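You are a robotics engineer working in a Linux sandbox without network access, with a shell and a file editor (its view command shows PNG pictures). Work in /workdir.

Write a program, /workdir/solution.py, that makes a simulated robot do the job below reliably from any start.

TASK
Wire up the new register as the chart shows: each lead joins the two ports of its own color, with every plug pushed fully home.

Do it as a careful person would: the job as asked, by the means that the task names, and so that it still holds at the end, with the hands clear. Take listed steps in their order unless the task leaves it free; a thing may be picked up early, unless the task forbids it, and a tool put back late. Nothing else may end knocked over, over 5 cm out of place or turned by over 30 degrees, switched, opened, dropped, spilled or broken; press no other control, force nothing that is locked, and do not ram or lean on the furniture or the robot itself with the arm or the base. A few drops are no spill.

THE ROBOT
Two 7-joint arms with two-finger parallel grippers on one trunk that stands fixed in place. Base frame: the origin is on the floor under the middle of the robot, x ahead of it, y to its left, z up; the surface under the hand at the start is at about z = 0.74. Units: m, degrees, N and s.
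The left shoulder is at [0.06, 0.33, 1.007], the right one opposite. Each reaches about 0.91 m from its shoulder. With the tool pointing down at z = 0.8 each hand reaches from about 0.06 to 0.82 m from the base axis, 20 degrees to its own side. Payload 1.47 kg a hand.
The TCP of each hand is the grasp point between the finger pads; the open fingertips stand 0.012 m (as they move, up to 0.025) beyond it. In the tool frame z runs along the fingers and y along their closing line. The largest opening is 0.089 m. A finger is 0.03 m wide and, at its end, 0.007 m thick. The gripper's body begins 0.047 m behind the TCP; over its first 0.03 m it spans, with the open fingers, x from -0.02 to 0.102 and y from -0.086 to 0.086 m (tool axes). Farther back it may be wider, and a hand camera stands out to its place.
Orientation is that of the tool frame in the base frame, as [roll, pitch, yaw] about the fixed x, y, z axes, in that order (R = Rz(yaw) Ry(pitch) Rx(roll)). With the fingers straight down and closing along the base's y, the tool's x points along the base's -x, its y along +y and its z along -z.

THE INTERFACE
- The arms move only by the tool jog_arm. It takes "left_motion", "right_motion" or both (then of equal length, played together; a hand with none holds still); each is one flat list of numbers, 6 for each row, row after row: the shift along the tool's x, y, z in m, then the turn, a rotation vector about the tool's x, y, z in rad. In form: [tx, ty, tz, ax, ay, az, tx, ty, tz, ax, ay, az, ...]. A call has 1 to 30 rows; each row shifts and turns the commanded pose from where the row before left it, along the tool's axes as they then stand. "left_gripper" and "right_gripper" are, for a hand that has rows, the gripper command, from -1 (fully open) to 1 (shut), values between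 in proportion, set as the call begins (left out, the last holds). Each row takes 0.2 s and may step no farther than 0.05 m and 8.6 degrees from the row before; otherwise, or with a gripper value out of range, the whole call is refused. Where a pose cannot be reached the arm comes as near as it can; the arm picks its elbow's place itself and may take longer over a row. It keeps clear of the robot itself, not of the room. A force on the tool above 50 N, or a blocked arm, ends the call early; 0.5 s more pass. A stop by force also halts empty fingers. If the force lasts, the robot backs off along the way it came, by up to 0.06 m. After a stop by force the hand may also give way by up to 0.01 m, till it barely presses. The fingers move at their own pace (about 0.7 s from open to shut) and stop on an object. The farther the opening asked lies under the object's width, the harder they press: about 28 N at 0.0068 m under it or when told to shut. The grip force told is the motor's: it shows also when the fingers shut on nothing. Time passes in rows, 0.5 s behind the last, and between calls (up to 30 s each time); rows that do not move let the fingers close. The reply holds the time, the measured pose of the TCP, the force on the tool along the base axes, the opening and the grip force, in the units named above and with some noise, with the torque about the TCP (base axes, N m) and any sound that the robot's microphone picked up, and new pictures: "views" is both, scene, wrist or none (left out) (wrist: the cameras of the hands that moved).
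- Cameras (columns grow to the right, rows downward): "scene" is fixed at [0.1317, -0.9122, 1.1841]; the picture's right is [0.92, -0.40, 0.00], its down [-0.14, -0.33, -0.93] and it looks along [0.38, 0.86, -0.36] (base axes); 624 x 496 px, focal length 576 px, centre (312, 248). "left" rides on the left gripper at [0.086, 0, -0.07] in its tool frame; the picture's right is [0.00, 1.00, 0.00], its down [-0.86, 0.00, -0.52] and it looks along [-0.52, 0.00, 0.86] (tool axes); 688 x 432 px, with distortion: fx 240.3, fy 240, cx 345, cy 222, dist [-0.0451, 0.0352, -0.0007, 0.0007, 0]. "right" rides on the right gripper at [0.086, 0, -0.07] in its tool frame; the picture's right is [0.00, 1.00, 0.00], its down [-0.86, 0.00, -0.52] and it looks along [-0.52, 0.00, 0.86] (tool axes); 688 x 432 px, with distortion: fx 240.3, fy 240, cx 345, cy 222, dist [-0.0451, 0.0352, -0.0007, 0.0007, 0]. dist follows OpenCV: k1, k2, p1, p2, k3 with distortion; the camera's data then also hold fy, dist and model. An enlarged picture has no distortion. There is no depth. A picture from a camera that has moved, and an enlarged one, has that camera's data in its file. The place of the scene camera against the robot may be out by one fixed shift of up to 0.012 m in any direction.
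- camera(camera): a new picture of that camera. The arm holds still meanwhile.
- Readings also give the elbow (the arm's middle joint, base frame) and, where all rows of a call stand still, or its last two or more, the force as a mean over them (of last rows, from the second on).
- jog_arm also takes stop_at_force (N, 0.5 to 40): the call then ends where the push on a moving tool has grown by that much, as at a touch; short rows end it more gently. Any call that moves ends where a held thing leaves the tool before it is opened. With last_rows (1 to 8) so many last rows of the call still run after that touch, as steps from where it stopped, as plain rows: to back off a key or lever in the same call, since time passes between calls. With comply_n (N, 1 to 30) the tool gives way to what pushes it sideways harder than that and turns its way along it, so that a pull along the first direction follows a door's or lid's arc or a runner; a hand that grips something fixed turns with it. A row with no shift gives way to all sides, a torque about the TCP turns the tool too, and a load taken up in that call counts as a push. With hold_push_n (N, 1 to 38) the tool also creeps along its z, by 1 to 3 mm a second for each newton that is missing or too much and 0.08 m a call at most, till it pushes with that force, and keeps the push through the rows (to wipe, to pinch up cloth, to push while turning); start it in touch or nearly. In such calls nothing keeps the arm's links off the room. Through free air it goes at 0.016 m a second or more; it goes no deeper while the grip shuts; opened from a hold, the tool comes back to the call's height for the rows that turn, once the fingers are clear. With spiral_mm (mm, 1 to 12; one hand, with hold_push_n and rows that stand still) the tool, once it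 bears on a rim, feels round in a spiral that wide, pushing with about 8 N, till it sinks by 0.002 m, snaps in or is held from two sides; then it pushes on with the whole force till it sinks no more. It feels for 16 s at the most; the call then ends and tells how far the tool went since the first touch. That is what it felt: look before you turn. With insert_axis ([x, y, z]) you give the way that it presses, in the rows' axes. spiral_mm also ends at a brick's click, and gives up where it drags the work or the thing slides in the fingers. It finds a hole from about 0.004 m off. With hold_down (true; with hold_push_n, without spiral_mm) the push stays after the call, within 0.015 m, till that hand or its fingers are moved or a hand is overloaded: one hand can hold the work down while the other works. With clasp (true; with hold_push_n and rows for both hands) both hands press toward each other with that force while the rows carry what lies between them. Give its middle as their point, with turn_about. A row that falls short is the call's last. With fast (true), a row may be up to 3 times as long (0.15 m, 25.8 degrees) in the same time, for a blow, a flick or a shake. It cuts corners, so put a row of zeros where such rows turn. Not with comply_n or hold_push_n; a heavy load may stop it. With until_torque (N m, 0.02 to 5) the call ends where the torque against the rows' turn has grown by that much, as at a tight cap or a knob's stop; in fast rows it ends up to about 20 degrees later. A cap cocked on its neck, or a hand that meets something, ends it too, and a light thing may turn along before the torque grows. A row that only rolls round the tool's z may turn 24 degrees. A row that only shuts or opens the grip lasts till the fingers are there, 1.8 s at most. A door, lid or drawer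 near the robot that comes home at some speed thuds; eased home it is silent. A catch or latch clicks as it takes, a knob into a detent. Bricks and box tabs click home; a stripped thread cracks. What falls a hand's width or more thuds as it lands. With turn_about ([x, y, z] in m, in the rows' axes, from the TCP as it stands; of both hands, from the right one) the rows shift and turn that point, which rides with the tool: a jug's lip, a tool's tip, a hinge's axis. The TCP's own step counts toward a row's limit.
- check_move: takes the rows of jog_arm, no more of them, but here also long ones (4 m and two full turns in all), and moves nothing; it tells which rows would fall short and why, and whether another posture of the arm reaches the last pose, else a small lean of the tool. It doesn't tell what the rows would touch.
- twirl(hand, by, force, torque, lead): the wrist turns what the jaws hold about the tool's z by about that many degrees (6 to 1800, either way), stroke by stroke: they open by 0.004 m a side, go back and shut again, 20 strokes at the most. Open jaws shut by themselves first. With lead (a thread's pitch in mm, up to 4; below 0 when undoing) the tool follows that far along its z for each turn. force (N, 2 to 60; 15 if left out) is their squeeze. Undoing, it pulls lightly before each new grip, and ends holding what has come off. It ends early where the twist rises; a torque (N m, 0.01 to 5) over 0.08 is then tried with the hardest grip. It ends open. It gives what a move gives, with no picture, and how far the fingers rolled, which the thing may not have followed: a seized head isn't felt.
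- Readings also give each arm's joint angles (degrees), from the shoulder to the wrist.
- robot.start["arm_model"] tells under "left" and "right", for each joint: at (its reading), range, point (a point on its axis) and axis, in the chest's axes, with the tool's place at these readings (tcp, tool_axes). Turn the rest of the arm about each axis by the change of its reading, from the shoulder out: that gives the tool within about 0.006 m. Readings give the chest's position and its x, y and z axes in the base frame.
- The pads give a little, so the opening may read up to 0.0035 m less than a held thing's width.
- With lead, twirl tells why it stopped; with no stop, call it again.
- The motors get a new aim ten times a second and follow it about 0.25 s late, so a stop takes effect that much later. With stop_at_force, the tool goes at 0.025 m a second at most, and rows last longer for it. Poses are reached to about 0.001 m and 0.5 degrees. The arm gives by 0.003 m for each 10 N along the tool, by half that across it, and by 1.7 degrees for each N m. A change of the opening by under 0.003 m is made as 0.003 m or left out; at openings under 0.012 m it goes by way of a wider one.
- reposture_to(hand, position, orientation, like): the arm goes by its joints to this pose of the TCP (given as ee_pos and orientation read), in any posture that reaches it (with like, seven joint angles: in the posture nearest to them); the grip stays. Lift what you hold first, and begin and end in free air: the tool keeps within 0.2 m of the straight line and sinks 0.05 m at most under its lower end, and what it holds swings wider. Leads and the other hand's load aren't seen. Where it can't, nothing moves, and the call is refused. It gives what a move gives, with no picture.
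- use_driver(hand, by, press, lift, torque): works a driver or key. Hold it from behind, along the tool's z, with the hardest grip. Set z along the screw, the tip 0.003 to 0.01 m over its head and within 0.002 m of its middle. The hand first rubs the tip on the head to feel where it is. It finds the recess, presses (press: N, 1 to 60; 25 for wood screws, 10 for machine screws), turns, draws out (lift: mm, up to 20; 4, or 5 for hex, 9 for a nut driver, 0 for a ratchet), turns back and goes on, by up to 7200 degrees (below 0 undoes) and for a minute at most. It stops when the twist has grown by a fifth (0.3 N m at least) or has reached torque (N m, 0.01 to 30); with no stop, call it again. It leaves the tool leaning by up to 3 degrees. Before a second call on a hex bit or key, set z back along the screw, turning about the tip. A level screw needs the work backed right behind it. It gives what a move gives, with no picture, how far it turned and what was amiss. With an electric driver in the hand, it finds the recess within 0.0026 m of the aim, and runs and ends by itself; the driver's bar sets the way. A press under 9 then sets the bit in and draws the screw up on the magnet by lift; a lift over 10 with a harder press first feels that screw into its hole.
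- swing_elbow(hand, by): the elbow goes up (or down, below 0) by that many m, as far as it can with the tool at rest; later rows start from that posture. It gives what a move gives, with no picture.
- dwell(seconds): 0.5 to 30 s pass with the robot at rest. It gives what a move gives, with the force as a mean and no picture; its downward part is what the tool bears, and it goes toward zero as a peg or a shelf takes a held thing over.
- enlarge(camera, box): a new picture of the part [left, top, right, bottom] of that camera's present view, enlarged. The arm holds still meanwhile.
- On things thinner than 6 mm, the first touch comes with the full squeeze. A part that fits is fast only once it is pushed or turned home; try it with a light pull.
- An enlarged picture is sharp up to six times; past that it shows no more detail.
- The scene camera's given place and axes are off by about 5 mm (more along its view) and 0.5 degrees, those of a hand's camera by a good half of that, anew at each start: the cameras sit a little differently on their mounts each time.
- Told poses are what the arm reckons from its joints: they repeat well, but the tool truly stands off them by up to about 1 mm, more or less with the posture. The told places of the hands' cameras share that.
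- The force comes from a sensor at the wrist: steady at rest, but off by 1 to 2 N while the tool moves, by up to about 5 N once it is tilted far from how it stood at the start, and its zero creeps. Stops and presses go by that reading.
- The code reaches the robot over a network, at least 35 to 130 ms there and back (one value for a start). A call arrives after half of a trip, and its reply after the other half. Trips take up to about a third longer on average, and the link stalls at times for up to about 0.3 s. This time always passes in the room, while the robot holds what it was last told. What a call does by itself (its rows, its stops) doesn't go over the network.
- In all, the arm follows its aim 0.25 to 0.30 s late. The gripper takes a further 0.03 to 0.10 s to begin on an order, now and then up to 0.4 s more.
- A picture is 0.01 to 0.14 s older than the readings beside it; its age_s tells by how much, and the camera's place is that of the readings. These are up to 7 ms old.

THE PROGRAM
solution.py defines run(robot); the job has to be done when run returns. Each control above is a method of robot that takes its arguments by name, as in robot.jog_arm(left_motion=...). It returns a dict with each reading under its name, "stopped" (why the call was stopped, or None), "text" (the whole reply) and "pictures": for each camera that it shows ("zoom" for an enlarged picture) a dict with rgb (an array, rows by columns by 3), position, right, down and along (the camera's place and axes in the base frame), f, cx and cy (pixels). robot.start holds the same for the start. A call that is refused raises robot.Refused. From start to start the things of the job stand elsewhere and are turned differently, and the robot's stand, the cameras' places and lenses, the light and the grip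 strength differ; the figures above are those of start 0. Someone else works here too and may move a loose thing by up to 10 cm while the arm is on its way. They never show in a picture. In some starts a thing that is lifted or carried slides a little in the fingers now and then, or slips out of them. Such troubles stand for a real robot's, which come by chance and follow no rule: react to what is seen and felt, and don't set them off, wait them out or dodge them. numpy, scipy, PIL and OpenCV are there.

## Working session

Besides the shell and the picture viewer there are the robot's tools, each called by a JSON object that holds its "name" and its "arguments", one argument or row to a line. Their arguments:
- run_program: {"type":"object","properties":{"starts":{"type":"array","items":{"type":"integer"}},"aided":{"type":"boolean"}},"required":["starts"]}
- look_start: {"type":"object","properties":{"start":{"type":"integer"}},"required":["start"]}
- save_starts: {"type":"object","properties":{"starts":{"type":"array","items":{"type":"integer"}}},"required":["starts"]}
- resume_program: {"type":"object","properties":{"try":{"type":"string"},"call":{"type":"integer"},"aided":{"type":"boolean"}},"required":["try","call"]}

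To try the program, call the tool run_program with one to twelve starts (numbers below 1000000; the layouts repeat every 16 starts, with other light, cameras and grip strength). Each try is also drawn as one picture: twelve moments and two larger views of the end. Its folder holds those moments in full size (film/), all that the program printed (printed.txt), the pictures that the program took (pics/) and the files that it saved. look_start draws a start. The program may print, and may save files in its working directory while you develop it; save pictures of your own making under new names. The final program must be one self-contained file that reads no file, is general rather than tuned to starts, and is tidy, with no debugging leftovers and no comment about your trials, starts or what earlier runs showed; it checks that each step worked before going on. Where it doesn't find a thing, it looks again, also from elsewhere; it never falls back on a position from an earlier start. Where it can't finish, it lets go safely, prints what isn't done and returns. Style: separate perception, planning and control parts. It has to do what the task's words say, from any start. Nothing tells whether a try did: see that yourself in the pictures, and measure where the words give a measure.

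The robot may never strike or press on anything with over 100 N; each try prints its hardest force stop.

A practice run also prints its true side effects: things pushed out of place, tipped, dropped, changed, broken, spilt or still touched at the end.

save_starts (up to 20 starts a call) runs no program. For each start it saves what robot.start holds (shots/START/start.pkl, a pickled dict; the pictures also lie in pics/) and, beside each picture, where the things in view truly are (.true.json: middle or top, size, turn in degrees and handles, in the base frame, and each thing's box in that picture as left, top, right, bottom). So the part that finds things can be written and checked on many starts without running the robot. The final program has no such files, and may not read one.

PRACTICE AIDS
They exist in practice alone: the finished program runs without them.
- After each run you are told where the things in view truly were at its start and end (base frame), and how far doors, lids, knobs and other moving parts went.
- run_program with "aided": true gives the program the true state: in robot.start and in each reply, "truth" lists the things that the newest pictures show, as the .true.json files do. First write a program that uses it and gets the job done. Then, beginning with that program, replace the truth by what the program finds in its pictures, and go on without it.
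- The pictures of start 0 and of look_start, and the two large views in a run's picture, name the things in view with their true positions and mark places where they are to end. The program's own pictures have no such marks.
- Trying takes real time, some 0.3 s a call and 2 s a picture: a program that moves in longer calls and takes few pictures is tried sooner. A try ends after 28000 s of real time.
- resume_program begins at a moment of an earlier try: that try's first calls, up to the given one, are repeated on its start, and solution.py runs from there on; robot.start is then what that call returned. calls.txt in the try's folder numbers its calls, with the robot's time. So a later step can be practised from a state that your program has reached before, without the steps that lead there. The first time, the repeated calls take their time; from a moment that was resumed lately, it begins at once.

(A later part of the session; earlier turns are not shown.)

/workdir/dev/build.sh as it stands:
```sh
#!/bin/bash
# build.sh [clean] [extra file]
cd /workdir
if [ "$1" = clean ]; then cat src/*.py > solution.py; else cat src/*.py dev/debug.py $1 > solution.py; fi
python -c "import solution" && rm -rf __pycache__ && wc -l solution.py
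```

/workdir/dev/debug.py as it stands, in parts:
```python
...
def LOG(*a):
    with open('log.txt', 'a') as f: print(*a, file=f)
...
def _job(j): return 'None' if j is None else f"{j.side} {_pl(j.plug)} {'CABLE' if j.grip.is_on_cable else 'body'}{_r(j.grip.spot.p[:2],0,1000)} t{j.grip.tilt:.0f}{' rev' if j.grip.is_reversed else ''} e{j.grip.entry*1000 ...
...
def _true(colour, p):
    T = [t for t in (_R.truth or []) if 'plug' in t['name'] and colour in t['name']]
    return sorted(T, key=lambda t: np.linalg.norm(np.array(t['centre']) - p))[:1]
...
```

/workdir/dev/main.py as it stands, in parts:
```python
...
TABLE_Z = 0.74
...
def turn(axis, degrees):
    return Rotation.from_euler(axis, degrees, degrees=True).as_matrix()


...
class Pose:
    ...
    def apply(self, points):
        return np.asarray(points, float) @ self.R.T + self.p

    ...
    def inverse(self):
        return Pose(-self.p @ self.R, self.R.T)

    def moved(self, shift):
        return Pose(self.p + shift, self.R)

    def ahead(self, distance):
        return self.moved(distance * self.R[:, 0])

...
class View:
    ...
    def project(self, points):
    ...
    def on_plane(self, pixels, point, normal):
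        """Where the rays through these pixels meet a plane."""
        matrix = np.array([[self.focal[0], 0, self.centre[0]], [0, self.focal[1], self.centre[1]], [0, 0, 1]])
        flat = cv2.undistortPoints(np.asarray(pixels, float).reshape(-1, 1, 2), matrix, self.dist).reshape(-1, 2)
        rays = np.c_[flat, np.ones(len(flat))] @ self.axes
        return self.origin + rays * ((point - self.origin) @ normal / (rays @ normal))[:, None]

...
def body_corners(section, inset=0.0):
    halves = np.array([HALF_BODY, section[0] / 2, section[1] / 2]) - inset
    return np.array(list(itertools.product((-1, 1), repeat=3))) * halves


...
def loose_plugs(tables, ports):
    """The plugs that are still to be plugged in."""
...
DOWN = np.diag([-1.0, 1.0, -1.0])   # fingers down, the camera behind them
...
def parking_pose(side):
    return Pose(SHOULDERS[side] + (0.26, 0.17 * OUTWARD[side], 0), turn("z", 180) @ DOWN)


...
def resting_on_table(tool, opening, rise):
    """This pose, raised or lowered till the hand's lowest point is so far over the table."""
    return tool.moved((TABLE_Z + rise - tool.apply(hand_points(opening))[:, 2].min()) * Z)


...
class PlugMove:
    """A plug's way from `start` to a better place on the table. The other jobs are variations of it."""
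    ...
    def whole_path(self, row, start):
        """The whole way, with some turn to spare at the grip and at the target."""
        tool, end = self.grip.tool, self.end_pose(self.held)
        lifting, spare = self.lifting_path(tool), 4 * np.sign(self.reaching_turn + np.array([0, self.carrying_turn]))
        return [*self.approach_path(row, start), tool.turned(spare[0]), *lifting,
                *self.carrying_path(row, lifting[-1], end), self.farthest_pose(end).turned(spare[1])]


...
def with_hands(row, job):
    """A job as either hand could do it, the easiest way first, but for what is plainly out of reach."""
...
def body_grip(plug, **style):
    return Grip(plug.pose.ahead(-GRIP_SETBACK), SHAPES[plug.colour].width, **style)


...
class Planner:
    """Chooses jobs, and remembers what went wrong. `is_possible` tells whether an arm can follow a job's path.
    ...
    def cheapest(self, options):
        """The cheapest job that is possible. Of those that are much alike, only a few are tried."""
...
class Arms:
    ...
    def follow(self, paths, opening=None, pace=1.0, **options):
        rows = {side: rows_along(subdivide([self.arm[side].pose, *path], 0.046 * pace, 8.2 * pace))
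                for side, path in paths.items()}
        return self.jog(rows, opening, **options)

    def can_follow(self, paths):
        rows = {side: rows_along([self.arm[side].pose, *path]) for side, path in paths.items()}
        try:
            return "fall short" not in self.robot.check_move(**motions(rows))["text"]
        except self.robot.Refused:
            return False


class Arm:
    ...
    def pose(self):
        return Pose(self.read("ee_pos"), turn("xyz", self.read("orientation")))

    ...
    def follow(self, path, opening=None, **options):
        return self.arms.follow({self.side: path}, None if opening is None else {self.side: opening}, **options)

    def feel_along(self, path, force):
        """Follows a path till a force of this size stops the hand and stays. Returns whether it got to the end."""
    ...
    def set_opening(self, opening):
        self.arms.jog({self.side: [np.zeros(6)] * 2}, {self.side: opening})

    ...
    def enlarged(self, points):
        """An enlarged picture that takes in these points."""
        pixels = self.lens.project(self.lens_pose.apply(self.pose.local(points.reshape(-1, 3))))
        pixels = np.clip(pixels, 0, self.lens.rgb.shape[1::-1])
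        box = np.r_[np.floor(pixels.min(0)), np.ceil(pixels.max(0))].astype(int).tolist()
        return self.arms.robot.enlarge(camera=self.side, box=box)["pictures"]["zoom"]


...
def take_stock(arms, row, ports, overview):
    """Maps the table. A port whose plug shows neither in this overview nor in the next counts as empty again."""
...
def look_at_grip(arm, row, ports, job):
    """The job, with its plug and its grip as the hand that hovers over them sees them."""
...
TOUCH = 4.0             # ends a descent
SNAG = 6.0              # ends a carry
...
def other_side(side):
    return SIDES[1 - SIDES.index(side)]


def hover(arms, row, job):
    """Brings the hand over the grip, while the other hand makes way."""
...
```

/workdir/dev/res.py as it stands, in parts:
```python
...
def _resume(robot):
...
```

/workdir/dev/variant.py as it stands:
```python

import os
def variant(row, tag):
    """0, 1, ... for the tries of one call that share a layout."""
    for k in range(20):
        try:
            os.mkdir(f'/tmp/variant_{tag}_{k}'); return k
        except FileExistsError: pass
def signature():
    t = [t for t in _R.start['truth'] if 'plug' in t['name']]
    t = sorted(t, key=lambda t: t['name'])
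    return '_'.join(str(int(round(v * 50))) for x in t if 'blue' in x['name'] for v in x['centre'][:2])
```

```bash
cd /workdir; cat src/30_plugs.py
```

```text
# ----------------------------------------------------------------------------
# Perception: plugs and cables
# ----------------------------------------------------------------------------

def body_corners(section, inset=0.0):
    halves = np.array([HALF_BODY, section[0] / 2, section[1] / 2]) - inset
    return np.array(list(itertools.product((-1, 1), repeat=3))) * halves


def body_outline(view, pose, section):
    """The silhouette of a plug's rounded body from this view, but for where its collar hides it."""
    corners = body_corners(section, BODY_ROUNDING)
    hull = corners[cv2.convexHull(view.project(pose.apply(corners)).astype(np.float32), returnPoints=False).ravel()]
    sides = list(zip(hull, np.roll(hull, -1, axis=0)))
    outline = Outline([(start, end, (0, 0, 0)) for start, end in sides], BODY_ROUNDING, spacing=0.0007)
    behind = np.linspace(-HALF_BODY, -HALF_BODY - 2 * COLLAR, 30)[:, None] * X
    collar = view.project(pose.apply(behind))
    distance = np.linalg.norm(outline.pixels(view, pose)[0][:, None] - collar, axis=2).min(1)
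    return outline.part(distance > 0.0043 * view.focal[0] / view.depth(pose.p))


class TableMap:
    """One view laid out on the table, a millimetre a cell, with the places of each colour."""

    CELL = 0.001
    LEVEL = 0.005
    OVERHANG = 0.045

    def __init__(self, view, row, ports):
        self.view = view
        depth, half_length = TABLE_DEPTH + self.OVERHANG, TABLE_HALF_LENGTH - 0.005
        self.frame = row @ Pose(np.array([-depth, -half_length, self.LEVEL]))
        cells = grid(np.arange(0, depth, self.CELL), np.arange(0, 2 * half_length, self.CELL))
        pixels = view.project(self.frame.apply(cells))
        rgb = sample(view.rgb, pixels)
        brightness = rgb.mean(2)
        self.seen = view.shows(pixels)
        self.grey = np.median(brightness[self.seen]) if self.seen.any() else 1.0
        self.seen &= rgb.max(2) > 0.45 * self.grey
        plain = self.seen & (np.ptp(rgb, axis=2) < 0.2 * brightness)
        filled = np.where(plain, np.maximum(brightness, 0.85 * self.grey), self.grey)
        grey = cv2.medianBlur(np.clip(filled, 1, 255).astype(np.uint8), 61).astype(np.float32)
        self.masks = {colour: mask * self.seen for colour, mask in colour_masks(rgb, grey).items()}
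        self.masks["white"][:round(self.OVERHANG / self.CELL) + 2] = 0  # the floor
        self.masks["white"][-14:] = 0  # the devices' shiny feet
        self.range = np.linalg.norm(self.frame.apply(cells) - view.origin, axis=2) + ~self.seen
        self.row, self.seated = row, [port for port in ports if port.filled]
        self.loose = np.ones(self.seen.shape, bool)
        for port in self.seated:
            self.loose &= ~self.body_mask(port.seat, (FLAT.width, SQUARE.height), 0.005)

    def clutter(self):
        return np.max(list(self.masks.values()), axis=0)

    def bodies(self):
        """The places of all that is much thicker than a cable."""
        return cv2.morphologyEx(self.clutter, cv2.MORPH_OPEN, cv2.getStructuringElement(cv2.MORPH_ELLIPSE, (11, 11)))

    def others(self):
        """For each colour, the places of all the others."""
        return {colour: np.max([self.masks[name] for name in SHAPES if name != colour], axis=0) for colour in SHAPES}

    def cells(self, points):
        """The map's (column, row) where the view shows these points."""
        rays = points - self.view.origin
        reach = (self.frame.p[2] - self.view.origin[2]) / rays[..., 2:]
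        return self.frame.local(self.view.origin + reach * rays)[..., 1::-1] / self.CELL

    def body_mask(self, pose, section, margin):
        """The cells that a plug's body, grown by a margin, covers in the view."""
        corners = self.cells(pose.apply(body_corners(section, -margin))).round().astype(np.int32)
        return cv2.fillConvexPoly(np.zeros(self.seen.shape, np.uint8), cv2.convexHull(corners), 1) > 0

    def at(self, layer, points):
        cells = self.cells(points)
        return ndimage.map_coordinates(layer, [cells[..., 1], cells[..., 0]], order=0)

    def share(self, layer, points):
        return np.mean(self.at(layer, points) > 0.5)

    def is_at_seated_plug(self, points):
        places = [port.pose.local(points) for port in self.seated]
        return any(np.any((place[..., 0] > -2 * HALF_BODY - COLLAR) & (np.abs(place[..., 1]) < 0.011)) for place in places)

    def overhung(self, points, colour):
        """The share of these points that other leads pass over, on their way down from their ports."""
        depth = -self.row.local(points)[..., :1]
        raised = points * (1, 1, 0) + (PORT_Z - (PORT_Z - TABLE_Z) * ramp(depth, 0.04, 0.14)) * Z
        layers = [self.at(self.masks[port.colour], raised) for port in self.seated if port.colour != colour]
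        return np.mean((np.max(layers, axis=0) > 0.5) & (depth[..., 0] < 0.125)) if layers else 0.0

    def place_of(self, cell):
        return self.frame.apply(np.r_[cell, 0] * self.CELL)


def map_table(views, row, ports):
    """The maps of two views, each filled in where the other one sees much better."""
    tables = [TableMap(view, row, ports) for view in views]
    for table, other in zip(tables, tables[::-1]):
        for colour, mask in table.masks.items():
            np.copyto(mask, other.masks[colour], where=other.range < table.range - 0.12)
    return tables


def nearest_table(tables, point):
    return min(tables, key=lambda table: np.linalg.norm(table.view.origin - point))


def plug_template(width, heading):
    """Weights for a plug's own colour, 2 mm a cell: for it on the body and the tail, against it all round."""
    cells = Pose(np.zeros(3), turn("z", heading)).local(grid(*[(np.arange(86) - 42.5) * TableMap.CELL] * 2))
    along, across = cells[..., 0], np.abs(cells[..., 1])
    body = (np.abs(along) < HALF_BODY - 0.001) & (across < width / 2 - 0.001)
    tail = (along < -HALF_BODY - 0.003) & (along > -0.040) & (across < 0.0022)
    nose = (along > HALF_BODY + 0.006) & (along < 0.040) & (across < 0.004)
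    flank = (np.abs(along) < HALF_BODY + 0.012) & (across > width / 2 + 0.002) & (across < width / 2 + 0.008)
    shoulder = (np.abs(np.abs(along) - HALF_BODY - 0.007) < 0.004) & (across > 0.005) & (across < width / 2 + 0.002)
    inside = body / body.sum() + 0.5 * tail / tail.sum()
    outside = 0.4 * nose / nose.sum() + 0.6 * flank / flank.sum() + 0.5 * shoulder / shoulder.sum()
    return 4 * halved(inside), 4 * halved(outside)


def halved(layer):
    return cv2.resize(layer.astype(np.float32), None, fx=0.5, fy=0.5, interpolation=cv2.INTER_AREA)


HEADINGS = np.arange(0, 360, 8)
TEMPLATES = {shape: [plug_template(shape.width, heading) for heading in HEADINGS] for shape in (FLAT, SQUARE, BARREL)}


def match_plug(table, colour, own, allowed, cell):
    """The score and the pose of the best fit of a plug near this cell of the map."""
    search, reach = 16, 16 + 43
    window = tuple(slice(index, index + 2 * reach) for index in cell)
    own, allowed = (halved(np.pad(layer, reach)[window]) for layer in (own, allowed))
    scores = np.array([cv2.matchTemplate(allowed, inside, cv2.TM_CCORR) - cv2.matchTemplate(own, outside, cv2.TM_CCORR)
                       for inside, outside in TEMPLATES[SHAPES[colour]]])
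    k, *shift = np.unravel_index(np.argmax(scores), scores.shape)
    return scores.max(), Pose(table.place_of(cell + 2 * np.array(shift) - search - 0.5), table.frame.turned(HEADINGS[k]).R)


def plug_candidates(table, colour):
    """Scores and rough poses of what looks like a loose plug of this colour, even if a cable crosses it."""
    own = table.masks[colour] * table.loose
    allowed = np.maximum(own, 0.6 * table.others[colour])
    thick = cv2.GaussianBlur(own, (0, 0), 4.0)
    peaks = np.argwhere((thick == cv2.dilate(thick, np.ones((21, 21)))) & (thick > 0.62) & table.seen)
    peaks = sorted(peaks, key=lambda cell: -thick[tuple(cell)])
    spots = [cell for k, cell in enumerate(peaks) if all(np.linalg.norm(cell - other) > 8 for other in peaks[:k])]
    return [match_plug(table, colour, own, allowed, cell) for cell in spots[:10]]


def refine_plug(table, colour, rough):
    """Fits the body's silhouette, lying flat and lying on its side. Returns the better plug, or None."""
    view, shade = table.view, colour_shade(table.view, colour)
    scale = view.focal[0] / view.depth(rough.p)
    fits = []
    for on_side in (False,) if SHAPES[colour].is_round else (False, True):
        section = Plug(colour, rough, on_side).section
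        rest = rough.at_height(TABLE_Z + section[1] / 2)
        rest = Pose(view.on_plane(view.project(rough.p), rest.p, Z)[0], rough.R)

        def place(values):
            return rest @ Pose(np.r_[values[:2], 0], turn("z", values[2]))

        outline = body_outline(view, rest, section)
        reaches = np.maximum(np.array([0.004, 0.002, 0.001]) * scale, 2)
        values, _ = fit_outline(view, shade, outline, place, (0.004, 0.004, 8), reaches)
        offsets, _ = edge_offsets(shade, *outline.pixels(view, place(values)), reaches[1])
        misfit = np.mean(np.minimum(np.abs(offsets) / scale, 0.002)) + 0.0002 * on_side
        fits.append((misfit, Plug(colour, place(values), on_side, table)))
    misfit, plug = min(fits, key=lambda fit: fit[0])
    return plug if misfit < 0.0014 and plug.pose.gap_to(rough)[0] < 0.015 else None


def find_plugs(tables, colour, wanted):
    """At most so many loose plugs of one colour: the surest ones, each from the nearest view."""
    sightings = [(score - np.linalg.norm(pose.p - table.view.origin), pose, table)
                 for table in tables for score, pose in plug_candidates(table, colour) if score > 1.02]
    plugs = []
    for _, pose, table in sorted(sightings, key=lambda sighting: -sighting[0]):
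        if len(plugs) < wanted and all(lie_apart(pose, table, plug) for plug in plugs):
            plug = refine_plug(table, colour, pose)
            if plug:
                plug.cable = trace_cable(table, colour, plug.pose.ahead(-HALF_BODY - COLLAR))
                plugs.append(plug)
    return plugs


def lie_apart(pose, table, plug):
    """Whether a sighting is another plug than this one. Two views put the same plug a little apart."""
    along, across, _ = np.abs(plug.pose.local(pose.p))
    return along > 0.024 or across > (0.011 if table is plug.table else 0.016)


CABLE_STEP = 0.006


def trace_cable(table, colour, start):
    """Follows a cable backward from a pose on it, also under other cables. Points are CABLE_STEP apart."""
    allowed = np.maximum(table.masks[colour], 0.4 * table.others[colour])
    points, heading = [start.at_height(TABLE_Z + CABLE / 2).p], start.yaw + 180
    bends, last_seen = np.arange(-40, 41, 4), 1
    while len(points) < min(LEAD_LENGTH / CABLE_STEP, last_seen + 8):
        angles = np.radians(heading + bends)
        ways = np.c_[np.cos(angles), np.sin(angles), np.zeros(len(angles))]
        probes = points[-1] + ways[:, None] * np.linspace(0.003, 0.014, 8)[:, None]
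        scores = table.at(allowed, probes).mean(1)
        best = np.argmax(ndimage.gaussian_filter1d(scores, 1.2) - 0.15 * (bends / 40) ** 2)
        if scores[best] < 0.25:
            break
        heading += bends[best]
        points.append(points[-1] + CABLE_STEP * ways[best])
        if table.at(table.masks[colour], points[-1][None])[0] > 0.3:
            last_seen = len(points)
    return centred(table, colour, np.array(points[:last_seen]))


def centred(table, colour, cable):
    """The traced points, each moved across to the cable's middle."""
    if len(cable) < 3:
        return cable
    normals = np.cross(Z, np.gradient(cable, axis=0))
    normals /= np.linalg.norm(normals, axis=1, keepdims=True)
    offsets = np.linspace(-0.006, 0.006, 13)
    weights = table.at(table.masks[colour], cable[:, None] + normals[:, None] * offsets[:, None])
    return cable + normals * (weights @ offsets / (weights.sum(1) + 0.5))[:, None]


def sag(cable, index, span):
    """From a point of a cable to the middle of the chord that reaches so many points to either side."""
    return (cable[index - span] + cable[index + span]) / 2 - cable[index]


def bend_index(cable):
    """Where a traced cable bends most about its middle; if no bend shows, where its middle would be."""
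    sags = {index: np.linalg.norm(sag(cable, index, 5)) for index in range(26, min(len(cable) - 5, 52))}
    return max((index for index in sags if sags[index] > 0.009), key=sags.get, default=40)


def bend_of(plug):
    """The bend of a plug's lead, or the nearest point to it that shows."""
    return plug.cable[min(bend_index(plug.cable), len(plug.cable) - 1)]


def covered_length(plug):
    """How much of a plug's cable lies under other leads."""
    steps = np.arange(0, len(plug.cable) - 1, 0.125)
    points = np.stack([np.interp(steps, np.arange(len(plug.cable)), column) for column in plug.cable.T], 1)
    table = plug.table
    is_covered = table.at(table.others[plug.colour], points) > table.at(table.masks[plug.colour], points) + 0.3
    return is_covered.sum() * CABLE_STEP / 8


@functools.lru_cache(2)
def surroundings(plug):
    """Maps of the other leads, and of all leads but for the plug itself. Its shiny tip is not taken for the white one."""
    table = plug.table
    body, tip = (table.body_mask(plug.pose.ahead(shift), plug.section, 0.002) for shift in (0, SHAPES[plug.colour].tip))
    foreign = np.where(tip & (table.masks["white"] > 0.3), 0, table.others[plug.colour])
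    return foreign, np.where(body | tip, foreign, table.clutter)


def rests_on_cable(plug):
    """Whether another lead shows on both sides of a plug or its collar, but not on top."""
    along = np.arange(-HALF_BODY - COLLAR - 0.002, HALF_BODY, 0.001)
    beside = plug.section[0] / 2 + np.array([0.003, 0.004, 0.005])
    left, top, right = (plug.table.at(surroundings(plug)[0], plug.pose.apply(grid(along, across))).mean(1).max()
                        for across in (beside, (-0.001, 0, 0.001), -beside))
    return min(left, right) > 0.5 > top


def cable_pose(cable, index):
    """The pose on a traced cable at one of its points, heading for its first."""
    return Pose(cable[index], turn("z", azimuth(cable[max(index - 2, 0)] - cable[index + 2])))


def cable_through(table, colour, place):
    """The pose on a straight piece of cable that runs through this place, or None."""
    piece = grid(np.linspace(-0.015, 0.015, 16), (-0.0012, 0, 0.0012))
    poses = [Pose(place, turn("z", degrees)) for degrees in range(0, 180, 4)]
    scores = table.at(table.masks[colour], np.array([pose.apply(piece) for pose in poses])).mean((1, 2))
    return poses[np.argmax(scores)] if scores.max() > 0.6 else None


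def piece_shift(table, colour, piece):
    """The least shift, if possible across it, that puts these points of a cable onto it in this map; or None."""
    shifts = grid(*[np.arange(-0.03, 0.0301, 0.001)] * 2).reshape(-1, 3)
    matches = table.at(cv2.GaussianBlur(table.masks[colour], (0, 0), 1.5), shifts[:, None] + piece).mean(1)
    best = np.argmax(matches - 6 * np.linalg.norm(shifts, axis=1) - 15 * np.abs(shifts @ unit(piece[-1] - piece[0])))
    return shifts[best] if matches[best] > 0.4 else None


def hidden_plugs(tables, colour, known):
    """Plugs at those ends of the longest piece of a lead's cable that lie at none of the known points."""
    traces = [(np.zeros((0, 3)), None)]
    for table in tables:
        cells = np.argwhere(ndimage.binary_erosion(table.masks[colour] * table.loose > 0.6))
        for cell in cells[::len(cells) // 5 + 1]:
            seed = cable_through(table, colour, table.place_of(cell))
            if seed:
                halves = trace_cable(table, colour, seed), trace_cable(table, colour, seed.turned(180))
                traces.append((np.vstack([halves[0][::-1], halves[1][1:]]), table))
    cable, table = max(traces, key=lambda trace: len(trace[0]))
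    ends = [Plug(colour, cable_pose(way, 4).ahead(0.026), False, table, way[4:], True)
            for way in (cable, cable[::-1]) if len(cable) > 15]
    gaps = [min((np.linalg.norm((end.pose.p - point)[:2]) for point in known), default=1) for end in ends]
    return [ends[k] for k in np.argsort(gaps)[::-1] if gaps[k] > 0.04]


def loose_plugs(tables, ports):
    """The plugs that are still to be plugged in."""
    plugs = []
    for colour in SHAPES:
        own = [port for port in ports if port.colour == colour]
        wanted = sum(not port.filled for port in own)
        found = find_plugs(tables, colour, wanted) if wanted else []
        if wanted and not found:
            found = hidden_plugs(tables, colour, [port.seat.p for port in own if port.filled])[:wanted]
        plugs += found
    return plugs


def holds_plug(tables, port):
    """Whether the nearest view shows a plug of the port's colour in it."""
    table = nearest_table(tables, port.pose.p)
    back = grid(np.linspace(-0.013, -0.003, 6), np.linspace(-0.003, 0.003, 4), SHAPES[port.colour].height / 2)
    rgb = sample(table.view.rgb, table.view.project(port.seat.apply(back)))
    return colour_masks(rgb, table.grey)[port.colour].mean() > 0.3


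def displaced(shape, along, across, pitch, widening=0.0):
    """A plug's pose against the level one, if it has slid and lay on the table with one end raised."""
    underside = np.array([(0.001 - HALF_BODY, 0, -shape.height / 2), (HALF_BODY - 0.001, 0, -shape.height / 2),
                          (HALF_BODY + shape.tip, 0, 0.0012 - shape.rim[1] / 2)])
    R = turn("y", pitch)
    return Pose(np.array([along, across, -(underside @ R[2]).min() - shape.height / 2]), R * (1, 1 + widening, 1))


def slide_and_pitch(view, colour, expected):
    """Roughly how far a held plug has slid and how far its nose dips, from the corners of its body."""
    shape, shade = SHAPES[colour], colour_shade(view, colour)
    x, y, z = body_corners((shape.width, shape.height), BODY_ROUNDING)[-1]
    spans = [(1, 0.003, y)] if colour == "white" else [(1, 0.0069, 0.0076), (-1, 0.005, y)]
    corners = Outline([((end * x, side * inner, end * z), (end * x, side * outer, end * z), (0, 0, 0))
                       for end, inner, outer in spans for side in (1, -1)], BODY_ROUNDING)
    if colour != "white":
        top = expected.apply(grid(np.linspace(-0.01, 0, 5), np.linspace(-y, y, 5), shape.height / 2))
        shade = ramp(shade / np.percentile(sample(shade, view.project(top)), 75), 0.25, 0.7).astype(np.float32)
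        masks = colour_masks(view.rgb, np.percentile(view.rgb, 90))
        shade[ndimage.maximum_filter(sum(masks[other] for other in HUES if other != colour), 3) > 0.9] = np.nan

    def contrast(trial):
        pixels, normals = corners.pixels(view, expected @ displaced(shape, trial[0], 0, trial[1]))
        pairs = sample(shade, pixels[:, None] + np.array([-5, -2, 2, 5])[:, None] * normals[:, None])
        return np.nansum(pairs @ (1, 1, -1, -1)) * (0.85 if trial[1] else 1) * (1 - 10 * abs(trial[0]))

    pitches = (0,) if colour == "white" else range(-6, 28, 2)
    return max(itertools.product(np.arange(-0.017, 0.0101, 0.0005), pitches), key=contrast)


def measure_held_plug(view, colour, expected):
    """The pose of the plug between the fingers, or None."""
    shape = SHAPES[colour]
    along, pitch = slide_and_pitch(view, colour, expected)

    def place(values):
        return expected @ displaced(shape, *values + (along, 0, pitch, 0))

    outline = body_outline(view, place(np.zeros(4)), (shape.width, shape.height))
    spread = (0.002, 0.0005, 3 if pitch else 0.3, 0.05)
    values, found = fit_outline(view, colour_shade(view, colour), outline, place, spread, (4, 3, 2))
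    return place(values * (1, 1, 1, 0)) if found.mean() > 0.4 else None
```

```bash
cd /workdir; ls runs | grep 035; cat dev/ov.py; cat dev/lib.py | head -80; cat dev/rs.py
```

```text
035_start1
035_start11
035_start12
035_start13
035_start17
035_start20
035_start27
035_start28
035_start29
035_start4
import sys; sys.path.insert(0,'/workdir/dev')
from lib import *
ims=[]
for a in sys.argv[3:]:
    run,*sl=a.split(':'); o=overviews(run,float(sys.argv[2]))
    ims+=o[int(sl[0]):int(sl[1])] if sl else o
sheet(ims,int(sys.argv[1]))
import glob, pickle, json, time, sys, types
_src=''.join(open(f).read() for f in sorted(glob.glob('/workdir/src/*.py')))
open('/workdir/dev/main.py','w').write(_src)
sys.path.insert(0,'/workdir/dev')
from main import *
import main
from PIL import Image
def toolpose(st,side): return Pose(np.array(st[side+'_ee_pos']),Rotation.from_euler('xyz',st[side+'_orientation'],degrees=True).as_matrix())
def loadpic(run,name):
    p=json.load(open(f'{run}/pics/{name}.json'))
    p={k:(np.array(v) if isinstance(v,list) else v) for k,v in p.items()}
    p['rgb']=np.array(Image.open(f'{run}/pics/{name}.png').convert('RGB'))
    return p
def mapimage(tables):
    ims=[]
    for t in tables:
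        cells=grid(*[np.arange(n)*t.CELL for n in t.seen.shape])
        P=t.frame.apply(cells); ims.append((sample(t.view.rgb,t.view.project(P)),np.linalg.norm(P-t.view.origin,axis=2)+10*~t.view.shows(t.view.project(P)),t.masks['white']))
    k=np.argmin([i[1] for i in ims],0)
    im=np.choose(k[...,None],[i[0] for i in ims]); w=np.choose(k,[i[2] for i in ims])
    im=np.clip(im*130/np.median(im),0,255); im[w>0.5]=(255,255,255)
    return np.ascontiguousarray(im.astype('u1'))
def drawplugs(im,t,plugs):
    for p in plugs:
        c=lambda P:(t.frame.local(P)[...,1::-1]/t.CELL).round().astype(np.int32)
        w=p.section[0]/2
        cv2.polylines(im,[c(p.pose.apply([[-.016,-w,0],[.016,-w,0],[.028,0,0],[.016,w,0],[-.016,w,0]]))],True,(0,255,255) if p.on_side else (255,0,255),1)
        if p.cable is not None:
            for q in c(p.cable): cv2.circle(im,tuple(q),1,(0,0,0),-1)
    return im
import re, os
def picnames(run):
    """my call number -> picture name"""
    ns=[int(m.group(1)) for m in re.finditer(r'#(\d+) (camera|enlarge)',open(f'/workdir/runs/{run}/log.txt').read())]
    fs=sorted((os.path.basename(f)[:-4] for f in glob.glob(f'/workdir/runs/{run}/pics/*.png') if not os.path.basename(f).startswith('000')),key=lambda n:int(n.split('_')[0]))
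    return dict(zip(ns,fs))
def pic(run,n): return loadpic(f'/workdir/runs/{run}',picnames(run)[n])
def dump(run):
    D=pickle.load(open(f'/workdir/runs/{run}/dump.pkl','rb'))
    for k,n,d in D:
        if k=='survey': d['cal']={c:(np.r_[m,0][:4],g) for c,(m,g) in d['cal'].items()}
    return D
def sheet(ims,cols,size=None,out='/tmp/a.png'):
    ims=[cv2.resize(i,size,interpolation=cv2.INTER_AREA) if size else i for i in ims]
    while len(ims)%cols: ims.append(ims[0]*0)
    Image.fromarray(np.vstack([np.hstack(ims[cols*i:cols*i+cols]) for i in range(len(ims)//cols)])).save(out)
def label(im,t): cv2.putText(im,t,(4,18),0,0.6,(255,0,255),2); return im
def overviews(run,scale=0.6):
    D=dump(run); S=[d for k,n,d in D if k=='survey'][0]; row=Pose(*S['row']); ports=[Port(c,Pose(p,R)) for c,p,R in S['ports']]
    ims=[]
    for k,n,d in D:
        if k=='loose_plugs':
            T=[TableMap(View(pic(run,n-1+i),*S['cal'][c]),row,ports) for i,c in enumerate(SIDES)]
            pl=[Plug(c,Pose(p,R),o,cable=cb) for c,p,R,o,cb in d['plugs']]
            im=np.ascontiguousarray(drawplugs(mapimage(T),T[0],pl)[::-1,::-1])
            ims.append(label(cv2.resize(im,None,fx=scale,fy=scale,interpolation=cv2.INTER_AREA),f'{run} #{n}'))
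    return ims
def scene(run,n):
    D=dump(run); S=[d for k,m,d in D if k=='survey'][0]; row=Pose(*S['row']); ports=[Port(c,Pose(p,R)) for c,p,R in S['ports']]
    d=[d for k,m,d in D if k=='loose_plugs' and m==n][0]
    for p,f in zip(ports,d['filled']): p.filled=f
    return row,ports,map_table([View(pic(run,n-1+i),*S['cal'][c]) for i,c in enumerate(SIDES)],row,ports)
def rounds(run): return [m for k,m,d in dump(run) if k=='loose_plugs']
def pl(p): return f"{p.colour}{(p.pose.p[:2]*1000).round().astype(int).tolist()}h{p.pose.yaw:.0f}{'SIDE'*p.on_side}{'HIDDEN'*p.is_hidden}"
def jb(j): return 'None' if j is None else f"{j.side} {pl(j.plug)} {'CABLE' if j.grip.is_on_cable else 'body'}{(j.grip.spot.p[:2]*1000).round()} t{j.grip.tilt:.0f}{' rev'*j.grip.is_reversed} e{j.grip.entry*1000:.0f} c{j.grip.cost:.2f} -> {type(j).__name__} {(j.target.p[:2]*1000).round()}h{j.target.yaw:.0f} turns {j.reaching_turn:.0f} {j.carrying_turn:.0f} cost {j.cost:.2f}"
import sys,re,glob
for r in [g for a in sys.argv[1:] for g in sorted(glob.glob('/workdir/runs/'+a+'*'))]:
    L=open(r+'/log.txt').read().split('choose_job:')[1:]
    out=[]
    for i,b in enumerate(L):
        h=b.split('\n')[0]
        m=re.match(r' (\w+) ([a-z]+)\[.*?(SIDE|HIDDEN)? (body|CABLE).*-> (\w+)',h)
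        if not m: out.append('-'); continue
        n=len(re.findall('push_home:',b)); sb=re.search(r'do_job: SETBACK (.*)',b)
        k={'Insertion':'','Tow':'T','PlugMove':'m'}.get(m.group(5),m.group(5)[:2])+('r' if m.group(3)=='SIDE' else '')+('c' if m.group(4)=='CABLE' else '')
        s=sb.group(1) if sb else ''
        s='' if not s else '!'+next((v for kk,v in {'go in':'in','room':'room','side':'side','clean':'hold','held back':'back','slipped':'slip','came down':'down','longer':'gone','over it':'over','askew':'askew'}.items() if kk in s),s)
        e=re.search(r'take_hold: entry (-?\d+)',b) or re.search(r' e(-?\d+) c',h); k+=f'<{e.group(1)}>' if e and int(e.group(1)) else ''
        out.append((f'[{i}]' if i%5==0 and i else '')+m.group(2)[0].upper()+k+(str(n) if n>1 else '')+s)
    print(r.split('/')[-1][4:].replace('start',''),' '.join(out))
```

```bash
cd /workdir; python dev/ov.py 2 0.7 035_start1 035_start4 035_start11 035_start12 035_start13; python dev/rs.py 034
```

```text
113 Y W R G Bmc [5]BT B<20>!in Bmc B Omc [10]OT Omc O<-20> W Gmc [15]Y<-20> R G
114 Y<-30> G R W BT [5]B OT<-20> Omc O W<-20> [10]R Y<70> G!in G
116 Y<-20> W<-50> R6!in G R<-30>6!in [5]R3 BT Bmc!room Bmc!room Bmc!room [10]OT<-20> Omc!down Omc O Bmc [15]Bmc Bmc B<40> W R [20]Ymc Y<20> G
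117 R G W Y BT [5]B OT<-20> Omc O W [10]Y R G
118 Y W R G Bm [5]BT B OT O<40> Y [10]G W<-20>!back W<20> R
122 Y<20> G R W Bm [5]BT B OT<40>!back OT<40> O [10]Y G W<20>!back W<30> R
123 Y W R G BT [5]Bmc B<60>!hold B<60>!hold Bmc B<80>!hold [10]Bmc Bmc B<20> OT<-20> Omc [15]O<20> Y Gmc G W<-40> [20]R
124 Y R W G<30> BT [5]B<50>!in B<-40> OT<60> O<30>!hold O [10]G!back W<60> Y R Gmc!back [15]G<-20>!side Gmr<-20> G<-40>!side G<-50>!side Gmc [20]G!side Gmr<20> G<20>2!in G!side Gmr [25]G!side Gmr<-20> G!side Gmr G!side [30]Gmr G!side
125 Y R<-20> G W BT [5]Bmc B<40>!gone Bmc!back B<30>!side B<20>2!in [10]OT Omc O B<40>3!in B<30>2!in [15]Bmc!gone Bmc!down Bmc!down Bm<20> Bmc!down [20]Bmc!down Bm<20> B5!in B!gone B!gone [25]Bmc B6!in B!gone Bmc!gone B!gone [30]Y Gmc
126 R Y G W BT [5]B<20> OT O W R [10]G Y<20>
```

View /tmp/a.png

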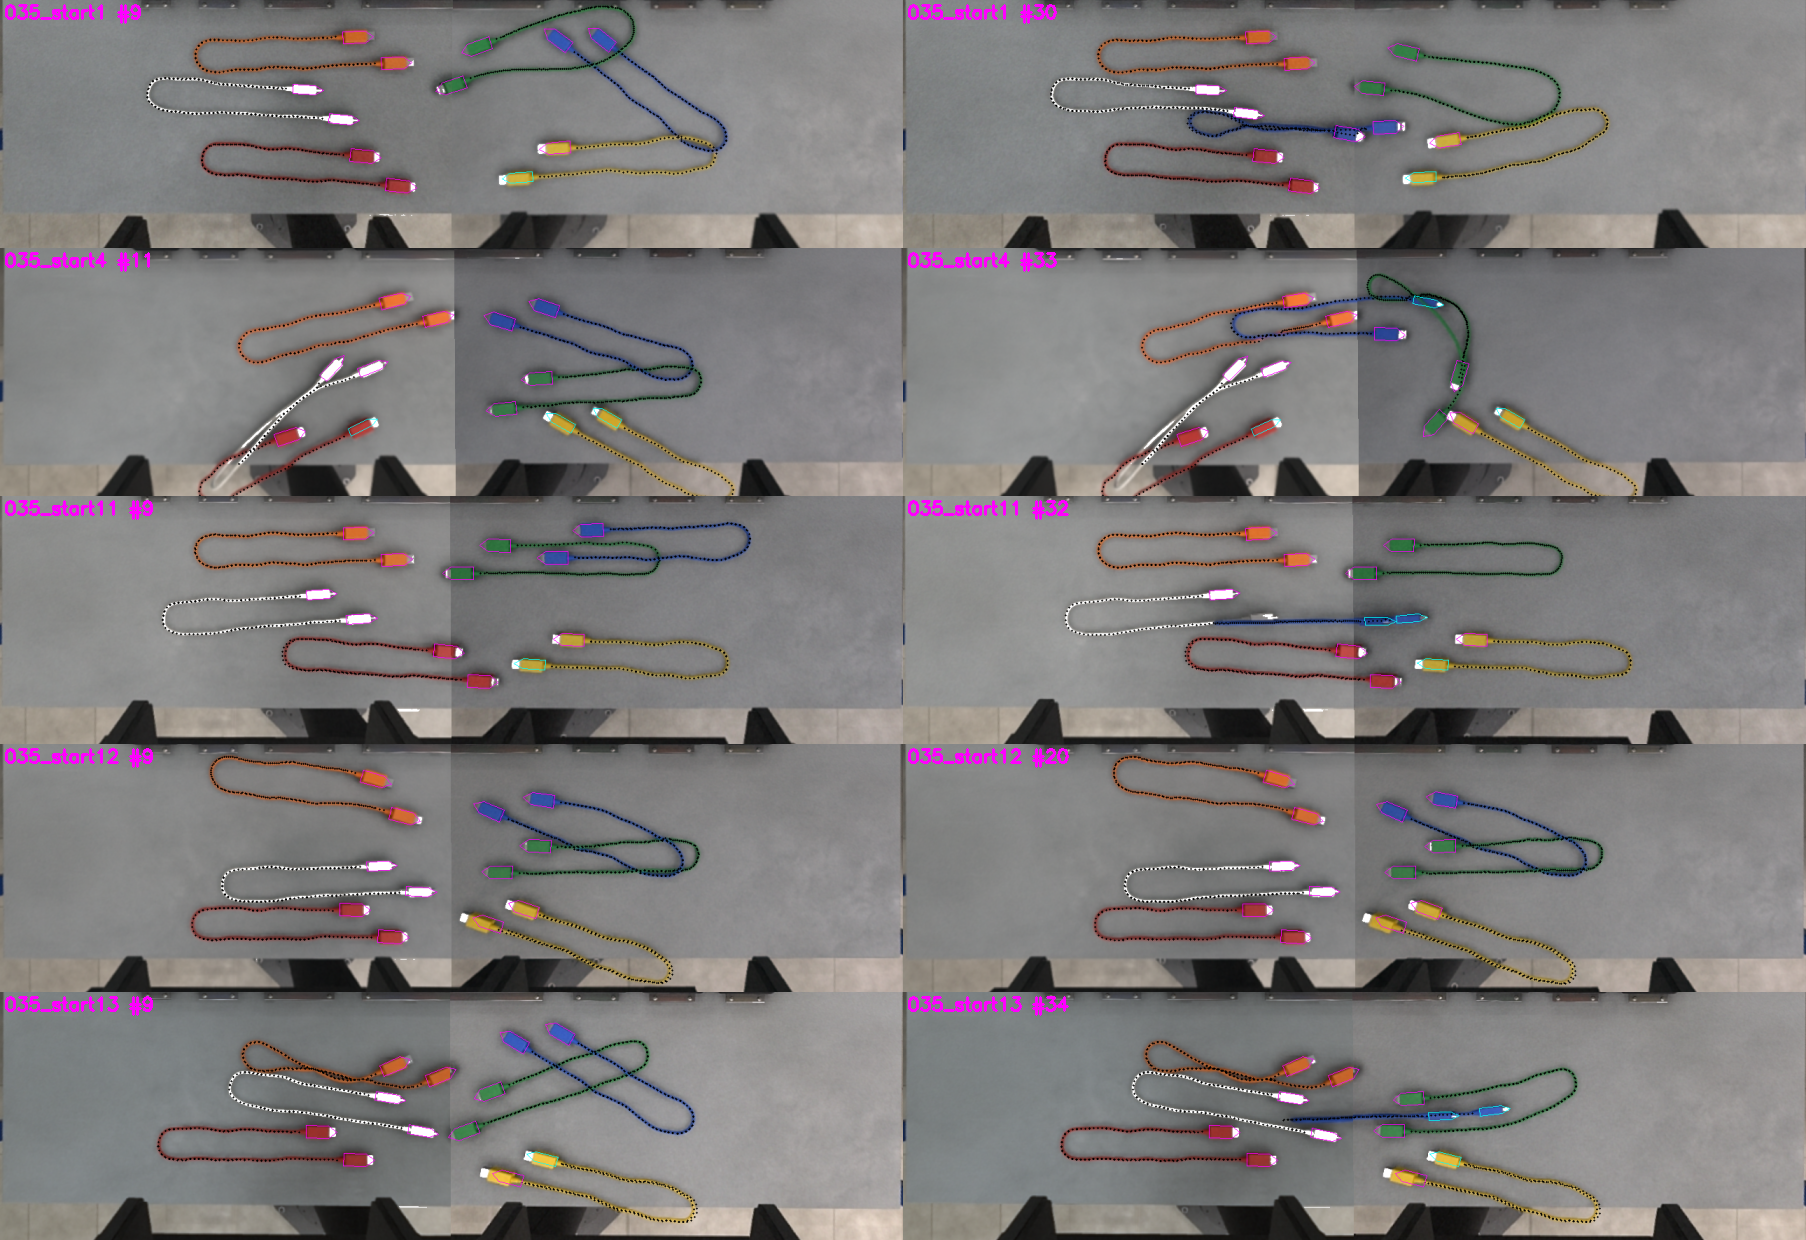

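```bash
cd /workdir; cat > /tmp/s2.py <<'EOF'

def snap(arm, tag):
    arm.enlarged(arm.pose.apply(body_corners((0.09, 0.02), -0.05) + (0, 0, 0.03)))
    LOG('SNAP', tag, [(t['centre'], t['tilt'], t['foot_top_z']) for t in _true('green', arm.pose.p)], arm.width)
def _run(robot):
    arms, row, ports = _resume(robot)
    v = variant(row, 'collar')
    sense = [1, -1][v % 2]
    tables = take_stock(arms, row, ports, 0); plugs = loose_plugs(tables, ports)
    def is_possible(job):
        idle = other_side(job.side)
        return arms.can_follow({job.side: job.whole_path(row, arms.arm[job.side].pose), idle: [parking_pose(idle)]})
    planner = Planner(row, ports, is_possible)
    plug = plugs[0]; plug.on_side = True
    grip = body_grip(plug, is_reversed=False)
    job = planner.cheapest([(0, with_hands(row, PlugMove(plug, grip, plug.pose, plug.pose @ Pose(np.zeros(3), turn('x', 52 * sense)), 0)))])
    LOG('choose_job:', _job(job)); arm = arms.arm[job.side]
    hover(arms, row, job); job = look_at_grip(arm, row, ports, job)
    view = job.plug.table.view
    P = Pose(view.on_plane(view.project(job.plug.pose.p), np.array([0, 0, TABLE_Z + 0.009]), Z)[0], job.plug.pose.R)
    spot = P.ahead(-0.033)
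    def leaning(lean, opening, rise):
        R = spot.R @ turn('x', lean) @ DOWN
        tool = Pose(spot.p - 0.02 * R[:, 2], R)
        dz = resting_on_table(tool, opening, rise).p[2] - tool.p[2]
        return tool.moved(dz / R[2, 2] * R[:, 2])
    arm.follow([leaning(0, 0.016, 0.04)], 0.016); arm.feel_along([leaning(0, 0.016, 0.002)], TOUCH); snap(arm, 'down')
    arm.set_opening(0.0125)
    arm.feel_along([leaning(-15 * sense, 0.0125, 0.001), leaning(-30 * sense, 0.0125, -0.0005)], TOUCH); snap(arm, 'leaning')
    arm.set_opening(0); snap(arm, 'shut')
    held = arm.pose.inverse() @ P
    def tool(r, h): return resting_on_table(P @ Pose(np.zeros(3), turn('x', r * sense)) @ held.inverse(), 0.013, h)
    arm.feel_along([tool(0, 0.01), tool(30, 0.01), tool(60, 0.01), tool(85, 0.008), tool(85, 0.001)], TOUCH); snap(arm, 'rolled'); robot.camera(camera='scene')
    arm.set_opening(0.013); snap(arm, 'opened')
    arm.feel_along([arm.pose.moved(-0.035 * arm.pose.R[:, 2])], 2 * SNAG); snap(arm, 'off')
    tables = take_stock(arms, row, ports, 0); plugs = loose_plugs(tables, ports)
EOF
python dev/res.py 034_124:623:8 dev/variant.py /tmp/s2.py; cat dev/snaps.py
```

```text
2138 solution.py
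import sys; sys.path.insert(0,'/workdir/dev')
from lib import *
run=sys.argv[1]; L=open(f'runs/{run}/log.txt').read()
ims=[label(cv2.resize(pic(run,int(n))['rgb'],(344,216),interpolation=cv2.INTER_AREA),t) for n,t in re.findall(r'#(\d+) enlarge.*\nSNAP (.*?) \[',L)]
sheet(ims,int(sys.argv[2]))
```

{"name": "resume_program", "arguments": {
  "try": "034_start124",
  "call": 623,
  "aided": true
}}

```text
start 124: the program ran to its end; ended at 1257 s after 26 calls; force stops 0; side effects: none; picture: runs/041_start124/film.png
truly, at the start (base frame, m): white lead middle [0.35, 0.121, 0.743]; white plug middle [0.34, -0.048, 0.746], turned -177.0 degrees; white plug middle [0.376, 0.008, 0.746], turned -177.0 degrees; blue lead middle [0.412, -0.325, 0.744]; blue plug middle [0.454, -0.159, 0.745], turned -24.0 degrees; blue plug middle [0.47, -0.231, 0.745], turned -8.0 degrees; red lead middle [0.291, 0.16, 0.743]; red plug middle [0.275, -0.008, 0.745], turned -179.0 degrees; red plug middle [0.314, 0.046, 0.745], turned -179.0 degrees; green lead middle [0.386, -0.34, 0.744]; green plug middle [0.367, -0.172, 0.745], turned -2.0 degrees; green plug middle [0.404, -0.227, 0.746], turned -2.0 degrees; orange lead middle [0.494, 0.134, 0.743]; orange plug middle [0.446, -0.027, 0.747], turned 163.0 degrees; orange plug middle [0.499, 0.014, 0.747], turned 163.0 degrees; yellow lead middle [0.254, -0.307, 0.742]
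truly, at the end (base frame, m): white lead middle [0.42, 0.173, 0.757]; white plug middle [0.534, 0.01, 0.776], turned -90.0 degrees; white plug middle [0.534, 0.325, 0.776], turned -89.0 degrees; blue lead middle [0.44, 0.049, 0.756]; blue plug middle [0.533, 0.234, 0.776], turned -87.0 degrees; blue plug middle [0.533, -0.033, 0.775], turned -92.0 degrees; red lead middle [0.404, 0.04, 0.753]; red plug middle [0.533, -0.078, 0.776], turned -90.0 degrees; red plug middle [0.533, 0.118, 0.775], turned -90.0 degrees; green lead middle [0.425, -0.195, 0.754]; green plug middle [0.414, -0.105, 0.75], turned 172.0 degrees; green plug middle [0.533, -0.305, 0.775], turned -90.0 degrees; orange lead middle [0.416, -0.3, 0.756]; orange plug middle [0.535, -0.415, 0.776], turned -90.0 degrees; orange plug middle [0.535, -0.166, 0.776], turned -89.0 degrees; yellow lead middle [0.42, -0.366, 0.755]
clock 1256.2 calls 26
```

```bash
cd /workdir; grep -v check runs/041_start124/log.txt | cut -c1-210; python dev/snaps.py 041_start124 3
```

```text
   #1 t1219.8 dwe0 L [351.7, 172.1, 1008.6] [179.9, -15.9, 0.2] F[-0.3, -0.1, 0.1] w88.8 q[0.0, -46.0, 27.0, 148.0, 16.0, 60.0, 16.0] R [351.1, -368.4, 1009.2] [179.8, -16.2, 0.3] F[-1.0, -0.5, -0.1] w88.8 q[-1
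   #2 t1221.7 jog6 L [351.5, 172.3, 1009.5] [-179.7, -16.2, -0.5] F[-0.2, -0.3, -0.2] w88.8 q[0.0, -46.0, 27.0, 149.0, 15.0, 60.0, 16.0] R [351.9, -367.7, 1009.2] [-179.8, -15.8, -0.3] F[-0.7, -0.5, -0.1] w88.8
   #3 camera {'camera': 'left'} [(432, 688, 3)]
   #4 camera {'camera': 'right'} [(432, 688, 3)]
look_over_table:  (0.8s)
loose_plugs: green[419.0, -112.0]h-21SIDE filled o11 g11 y11 w11 o11 y11 w11 b11 r11 b11 r11 (0.3s)
choose_job: right green[419.0, -112.0]h-21SIDE body[414.0, -110.0] t0 e0 c0.00 -> PlugMove [419.0, -112.0]h-21 turns 159 0 cost 0.16
   #6 t1228.1 jog22 L [319.0, 499.7, 1005.9] [179.9, 0.1, 0.2] F[0.0, -0.2, 0.2] w88.8 q[-16.0, -34.0, -14.0, 140.0, -8.0, 73.0, -25.0] R [414.7, -109.7, 830.3] [-179.9, 0.3, 159.0] F[-1.0, -0.3, -0.3] w27.6 q[
   #7 enlarge {'camera': 'right', 'box': [256, 98, 433, 306]} [(433, 688, 3)]
look_at_grip: green[420.0, -114.0]h-16SIDE obs 0.00 moved [2.2, -2.2, 0.0] [0.0, 0.0, 5.2] (0.6s)
   #8 t1230.2 jog1 R [388.2, -106.4, 805.3] [-179.9, 0.1, 164.2] F[-0.7, -0.5, 0.1] w15.6 {'right_gripper': 0.64}  
   #9 t1232.4 jog1 R [388.5, -104.3, 766.8] [179.9, -0.4, 164.2] F[-0.9, -0.7, 0.2] w15.6 {'stop_at_force': 4.0}  
   #10 enlarge {'camera': 'right', 'box': [0, 115, 688, 432]} [(433, 688, 3)]
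SNAP down [([0.419, -0.113, 0.751], 82, [0.739, 0.764])] 0.0156
   #11 t1233.6 jog2 R [388.6, -104.3, 766.8] [179.9, -0.4, 164.2] F[-0.9, -0.5, 0.2] w12.8 q[28.0, 10.0, 6.0, 144.0, -2.0, 26.0, -129.0] {'right_gripper': 0.719}  
   #12 t1235.3 jog4 R [391.9, -94.5, 768.9] [-150.1, 0.2, 164.1] F[-0.9, -0.3, -0.4] w12.8 q[39.0, 26.0, 4.0, 117.0, -18.0, 64.0, -109.0] {'stop_at_force': 4.0}  
   #13 enlarge {'camera': 'right', 'box': [0, 115, 688, 432]} [(433, 688, 3)]
SNAP leaning [([0.42, -0.113, 0.751], 82, [0.739, 0.763])] 0.0128
   #14 t1236.7 jog2 R [391.7, -94.7, 768.8] [-150.1, 0.1, 164.1] F[-0.7, -0.3, -0.4] w8.0 q[39.0, 26.0, 4.0, 117.0, -18.0, 64.0, -109.0] {'right_gripper': 1.0}  
   #15 enlarge {'camera': 'right', 'box': [0, 115, 688, 432]} [(433, 688, 3)]
SNAP shut [([0.419, -0.112, 0.751], 83, [0.739, 0.763])] 0.008
   #16 t1241.4 jog14 R [383.2, -123.2, 766.9] [125.1, -0.1, 164.1] F[-1.0, -1.5, 0.7] w8.0 q[-59.0, 54.0, 44.0, 157.0, -63.0, -22.0, -131.0] {'stop_at_force': 4.0}  
   #17 enlarge {'camera': 'right', 'box': [0, 115, 688, 432]} [(433, 688, 3)]
SNAP rolled [([0.418, -0.116, 0.756], 88, [0.748, 0.763])] 0.008
   #18 camera {'camera': 'scene'} [(496, 624, 3)]
   #19 t1243.0 jog2 R [383.2, -123.3, 766.9] [125.2, 0.0, 164.1] F[-1.0, -1.3, 1.1] w12.4 q[-59.0, 54.0, 44.0, 157.0, -63.0, -22.0, -131.0] {'right_gripper': 0.708}  
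   #20 enlarge {'camera': 'right', 'box': [0, 115, 688, 432]} [(433, 688, 3)]
SNAP opened [([0.419, -0.112, 0.754], 78, [0.738, 0.769])] 0.0124
   #21 t1245.2 jog1 R [375.5, -150.7, 787.2] [125.2, 0.0, 164.2] F[-1.2, -1.3, 0.9] w12.4 {'stop_at_force': 12.0}  
   #22 enlarge {'camera': 'right', 'box': [0, 115, 688, 432]} [(433, 688, 3)]
SNAP off [([0.414, -0.105, 0.75], 88, [0.74, 0.76])] 0.0124
   #23 t1252.0 jog30 L [351.9, 171.3, 1008.5] [-179.9, -16.2, -0.2] F[0.0, -0.1, 0.0] w88.8 q[-1.0, -46.0, 28.0, 149.0, 16.0, 60.0, 16.0] R [351.0, -368.7, 1008.7] [-179.7, -15.9, -0.5] F[-0.8, -0.6, -0.1] w88.
   #24 t1256.2 rep0 R [351.3, -367.9, 1008.5] [-179.9, -16.0, 0.0] F[-0.6, -0.7, 0.0] w88.8 q[-1.0, -52.0, -6.0, 155.0, -4.0, 61.0, -4.0] {'hand': 'right', 'position': [0.35090396010214975, -0.36792129567559173
   #25 camera {'camera': 'left'} [(432, 688, 3)]
   #26 camera {'camera': 'right'} [(432, 688, 3)]
look_over_table:  (0.7s)
loose_plugs: green[415.0, -105.0]h-8SIDE filled o11 g11 y11 w11 o11 y11 w11 b11 r11 b11 r11 (0.3s)
```

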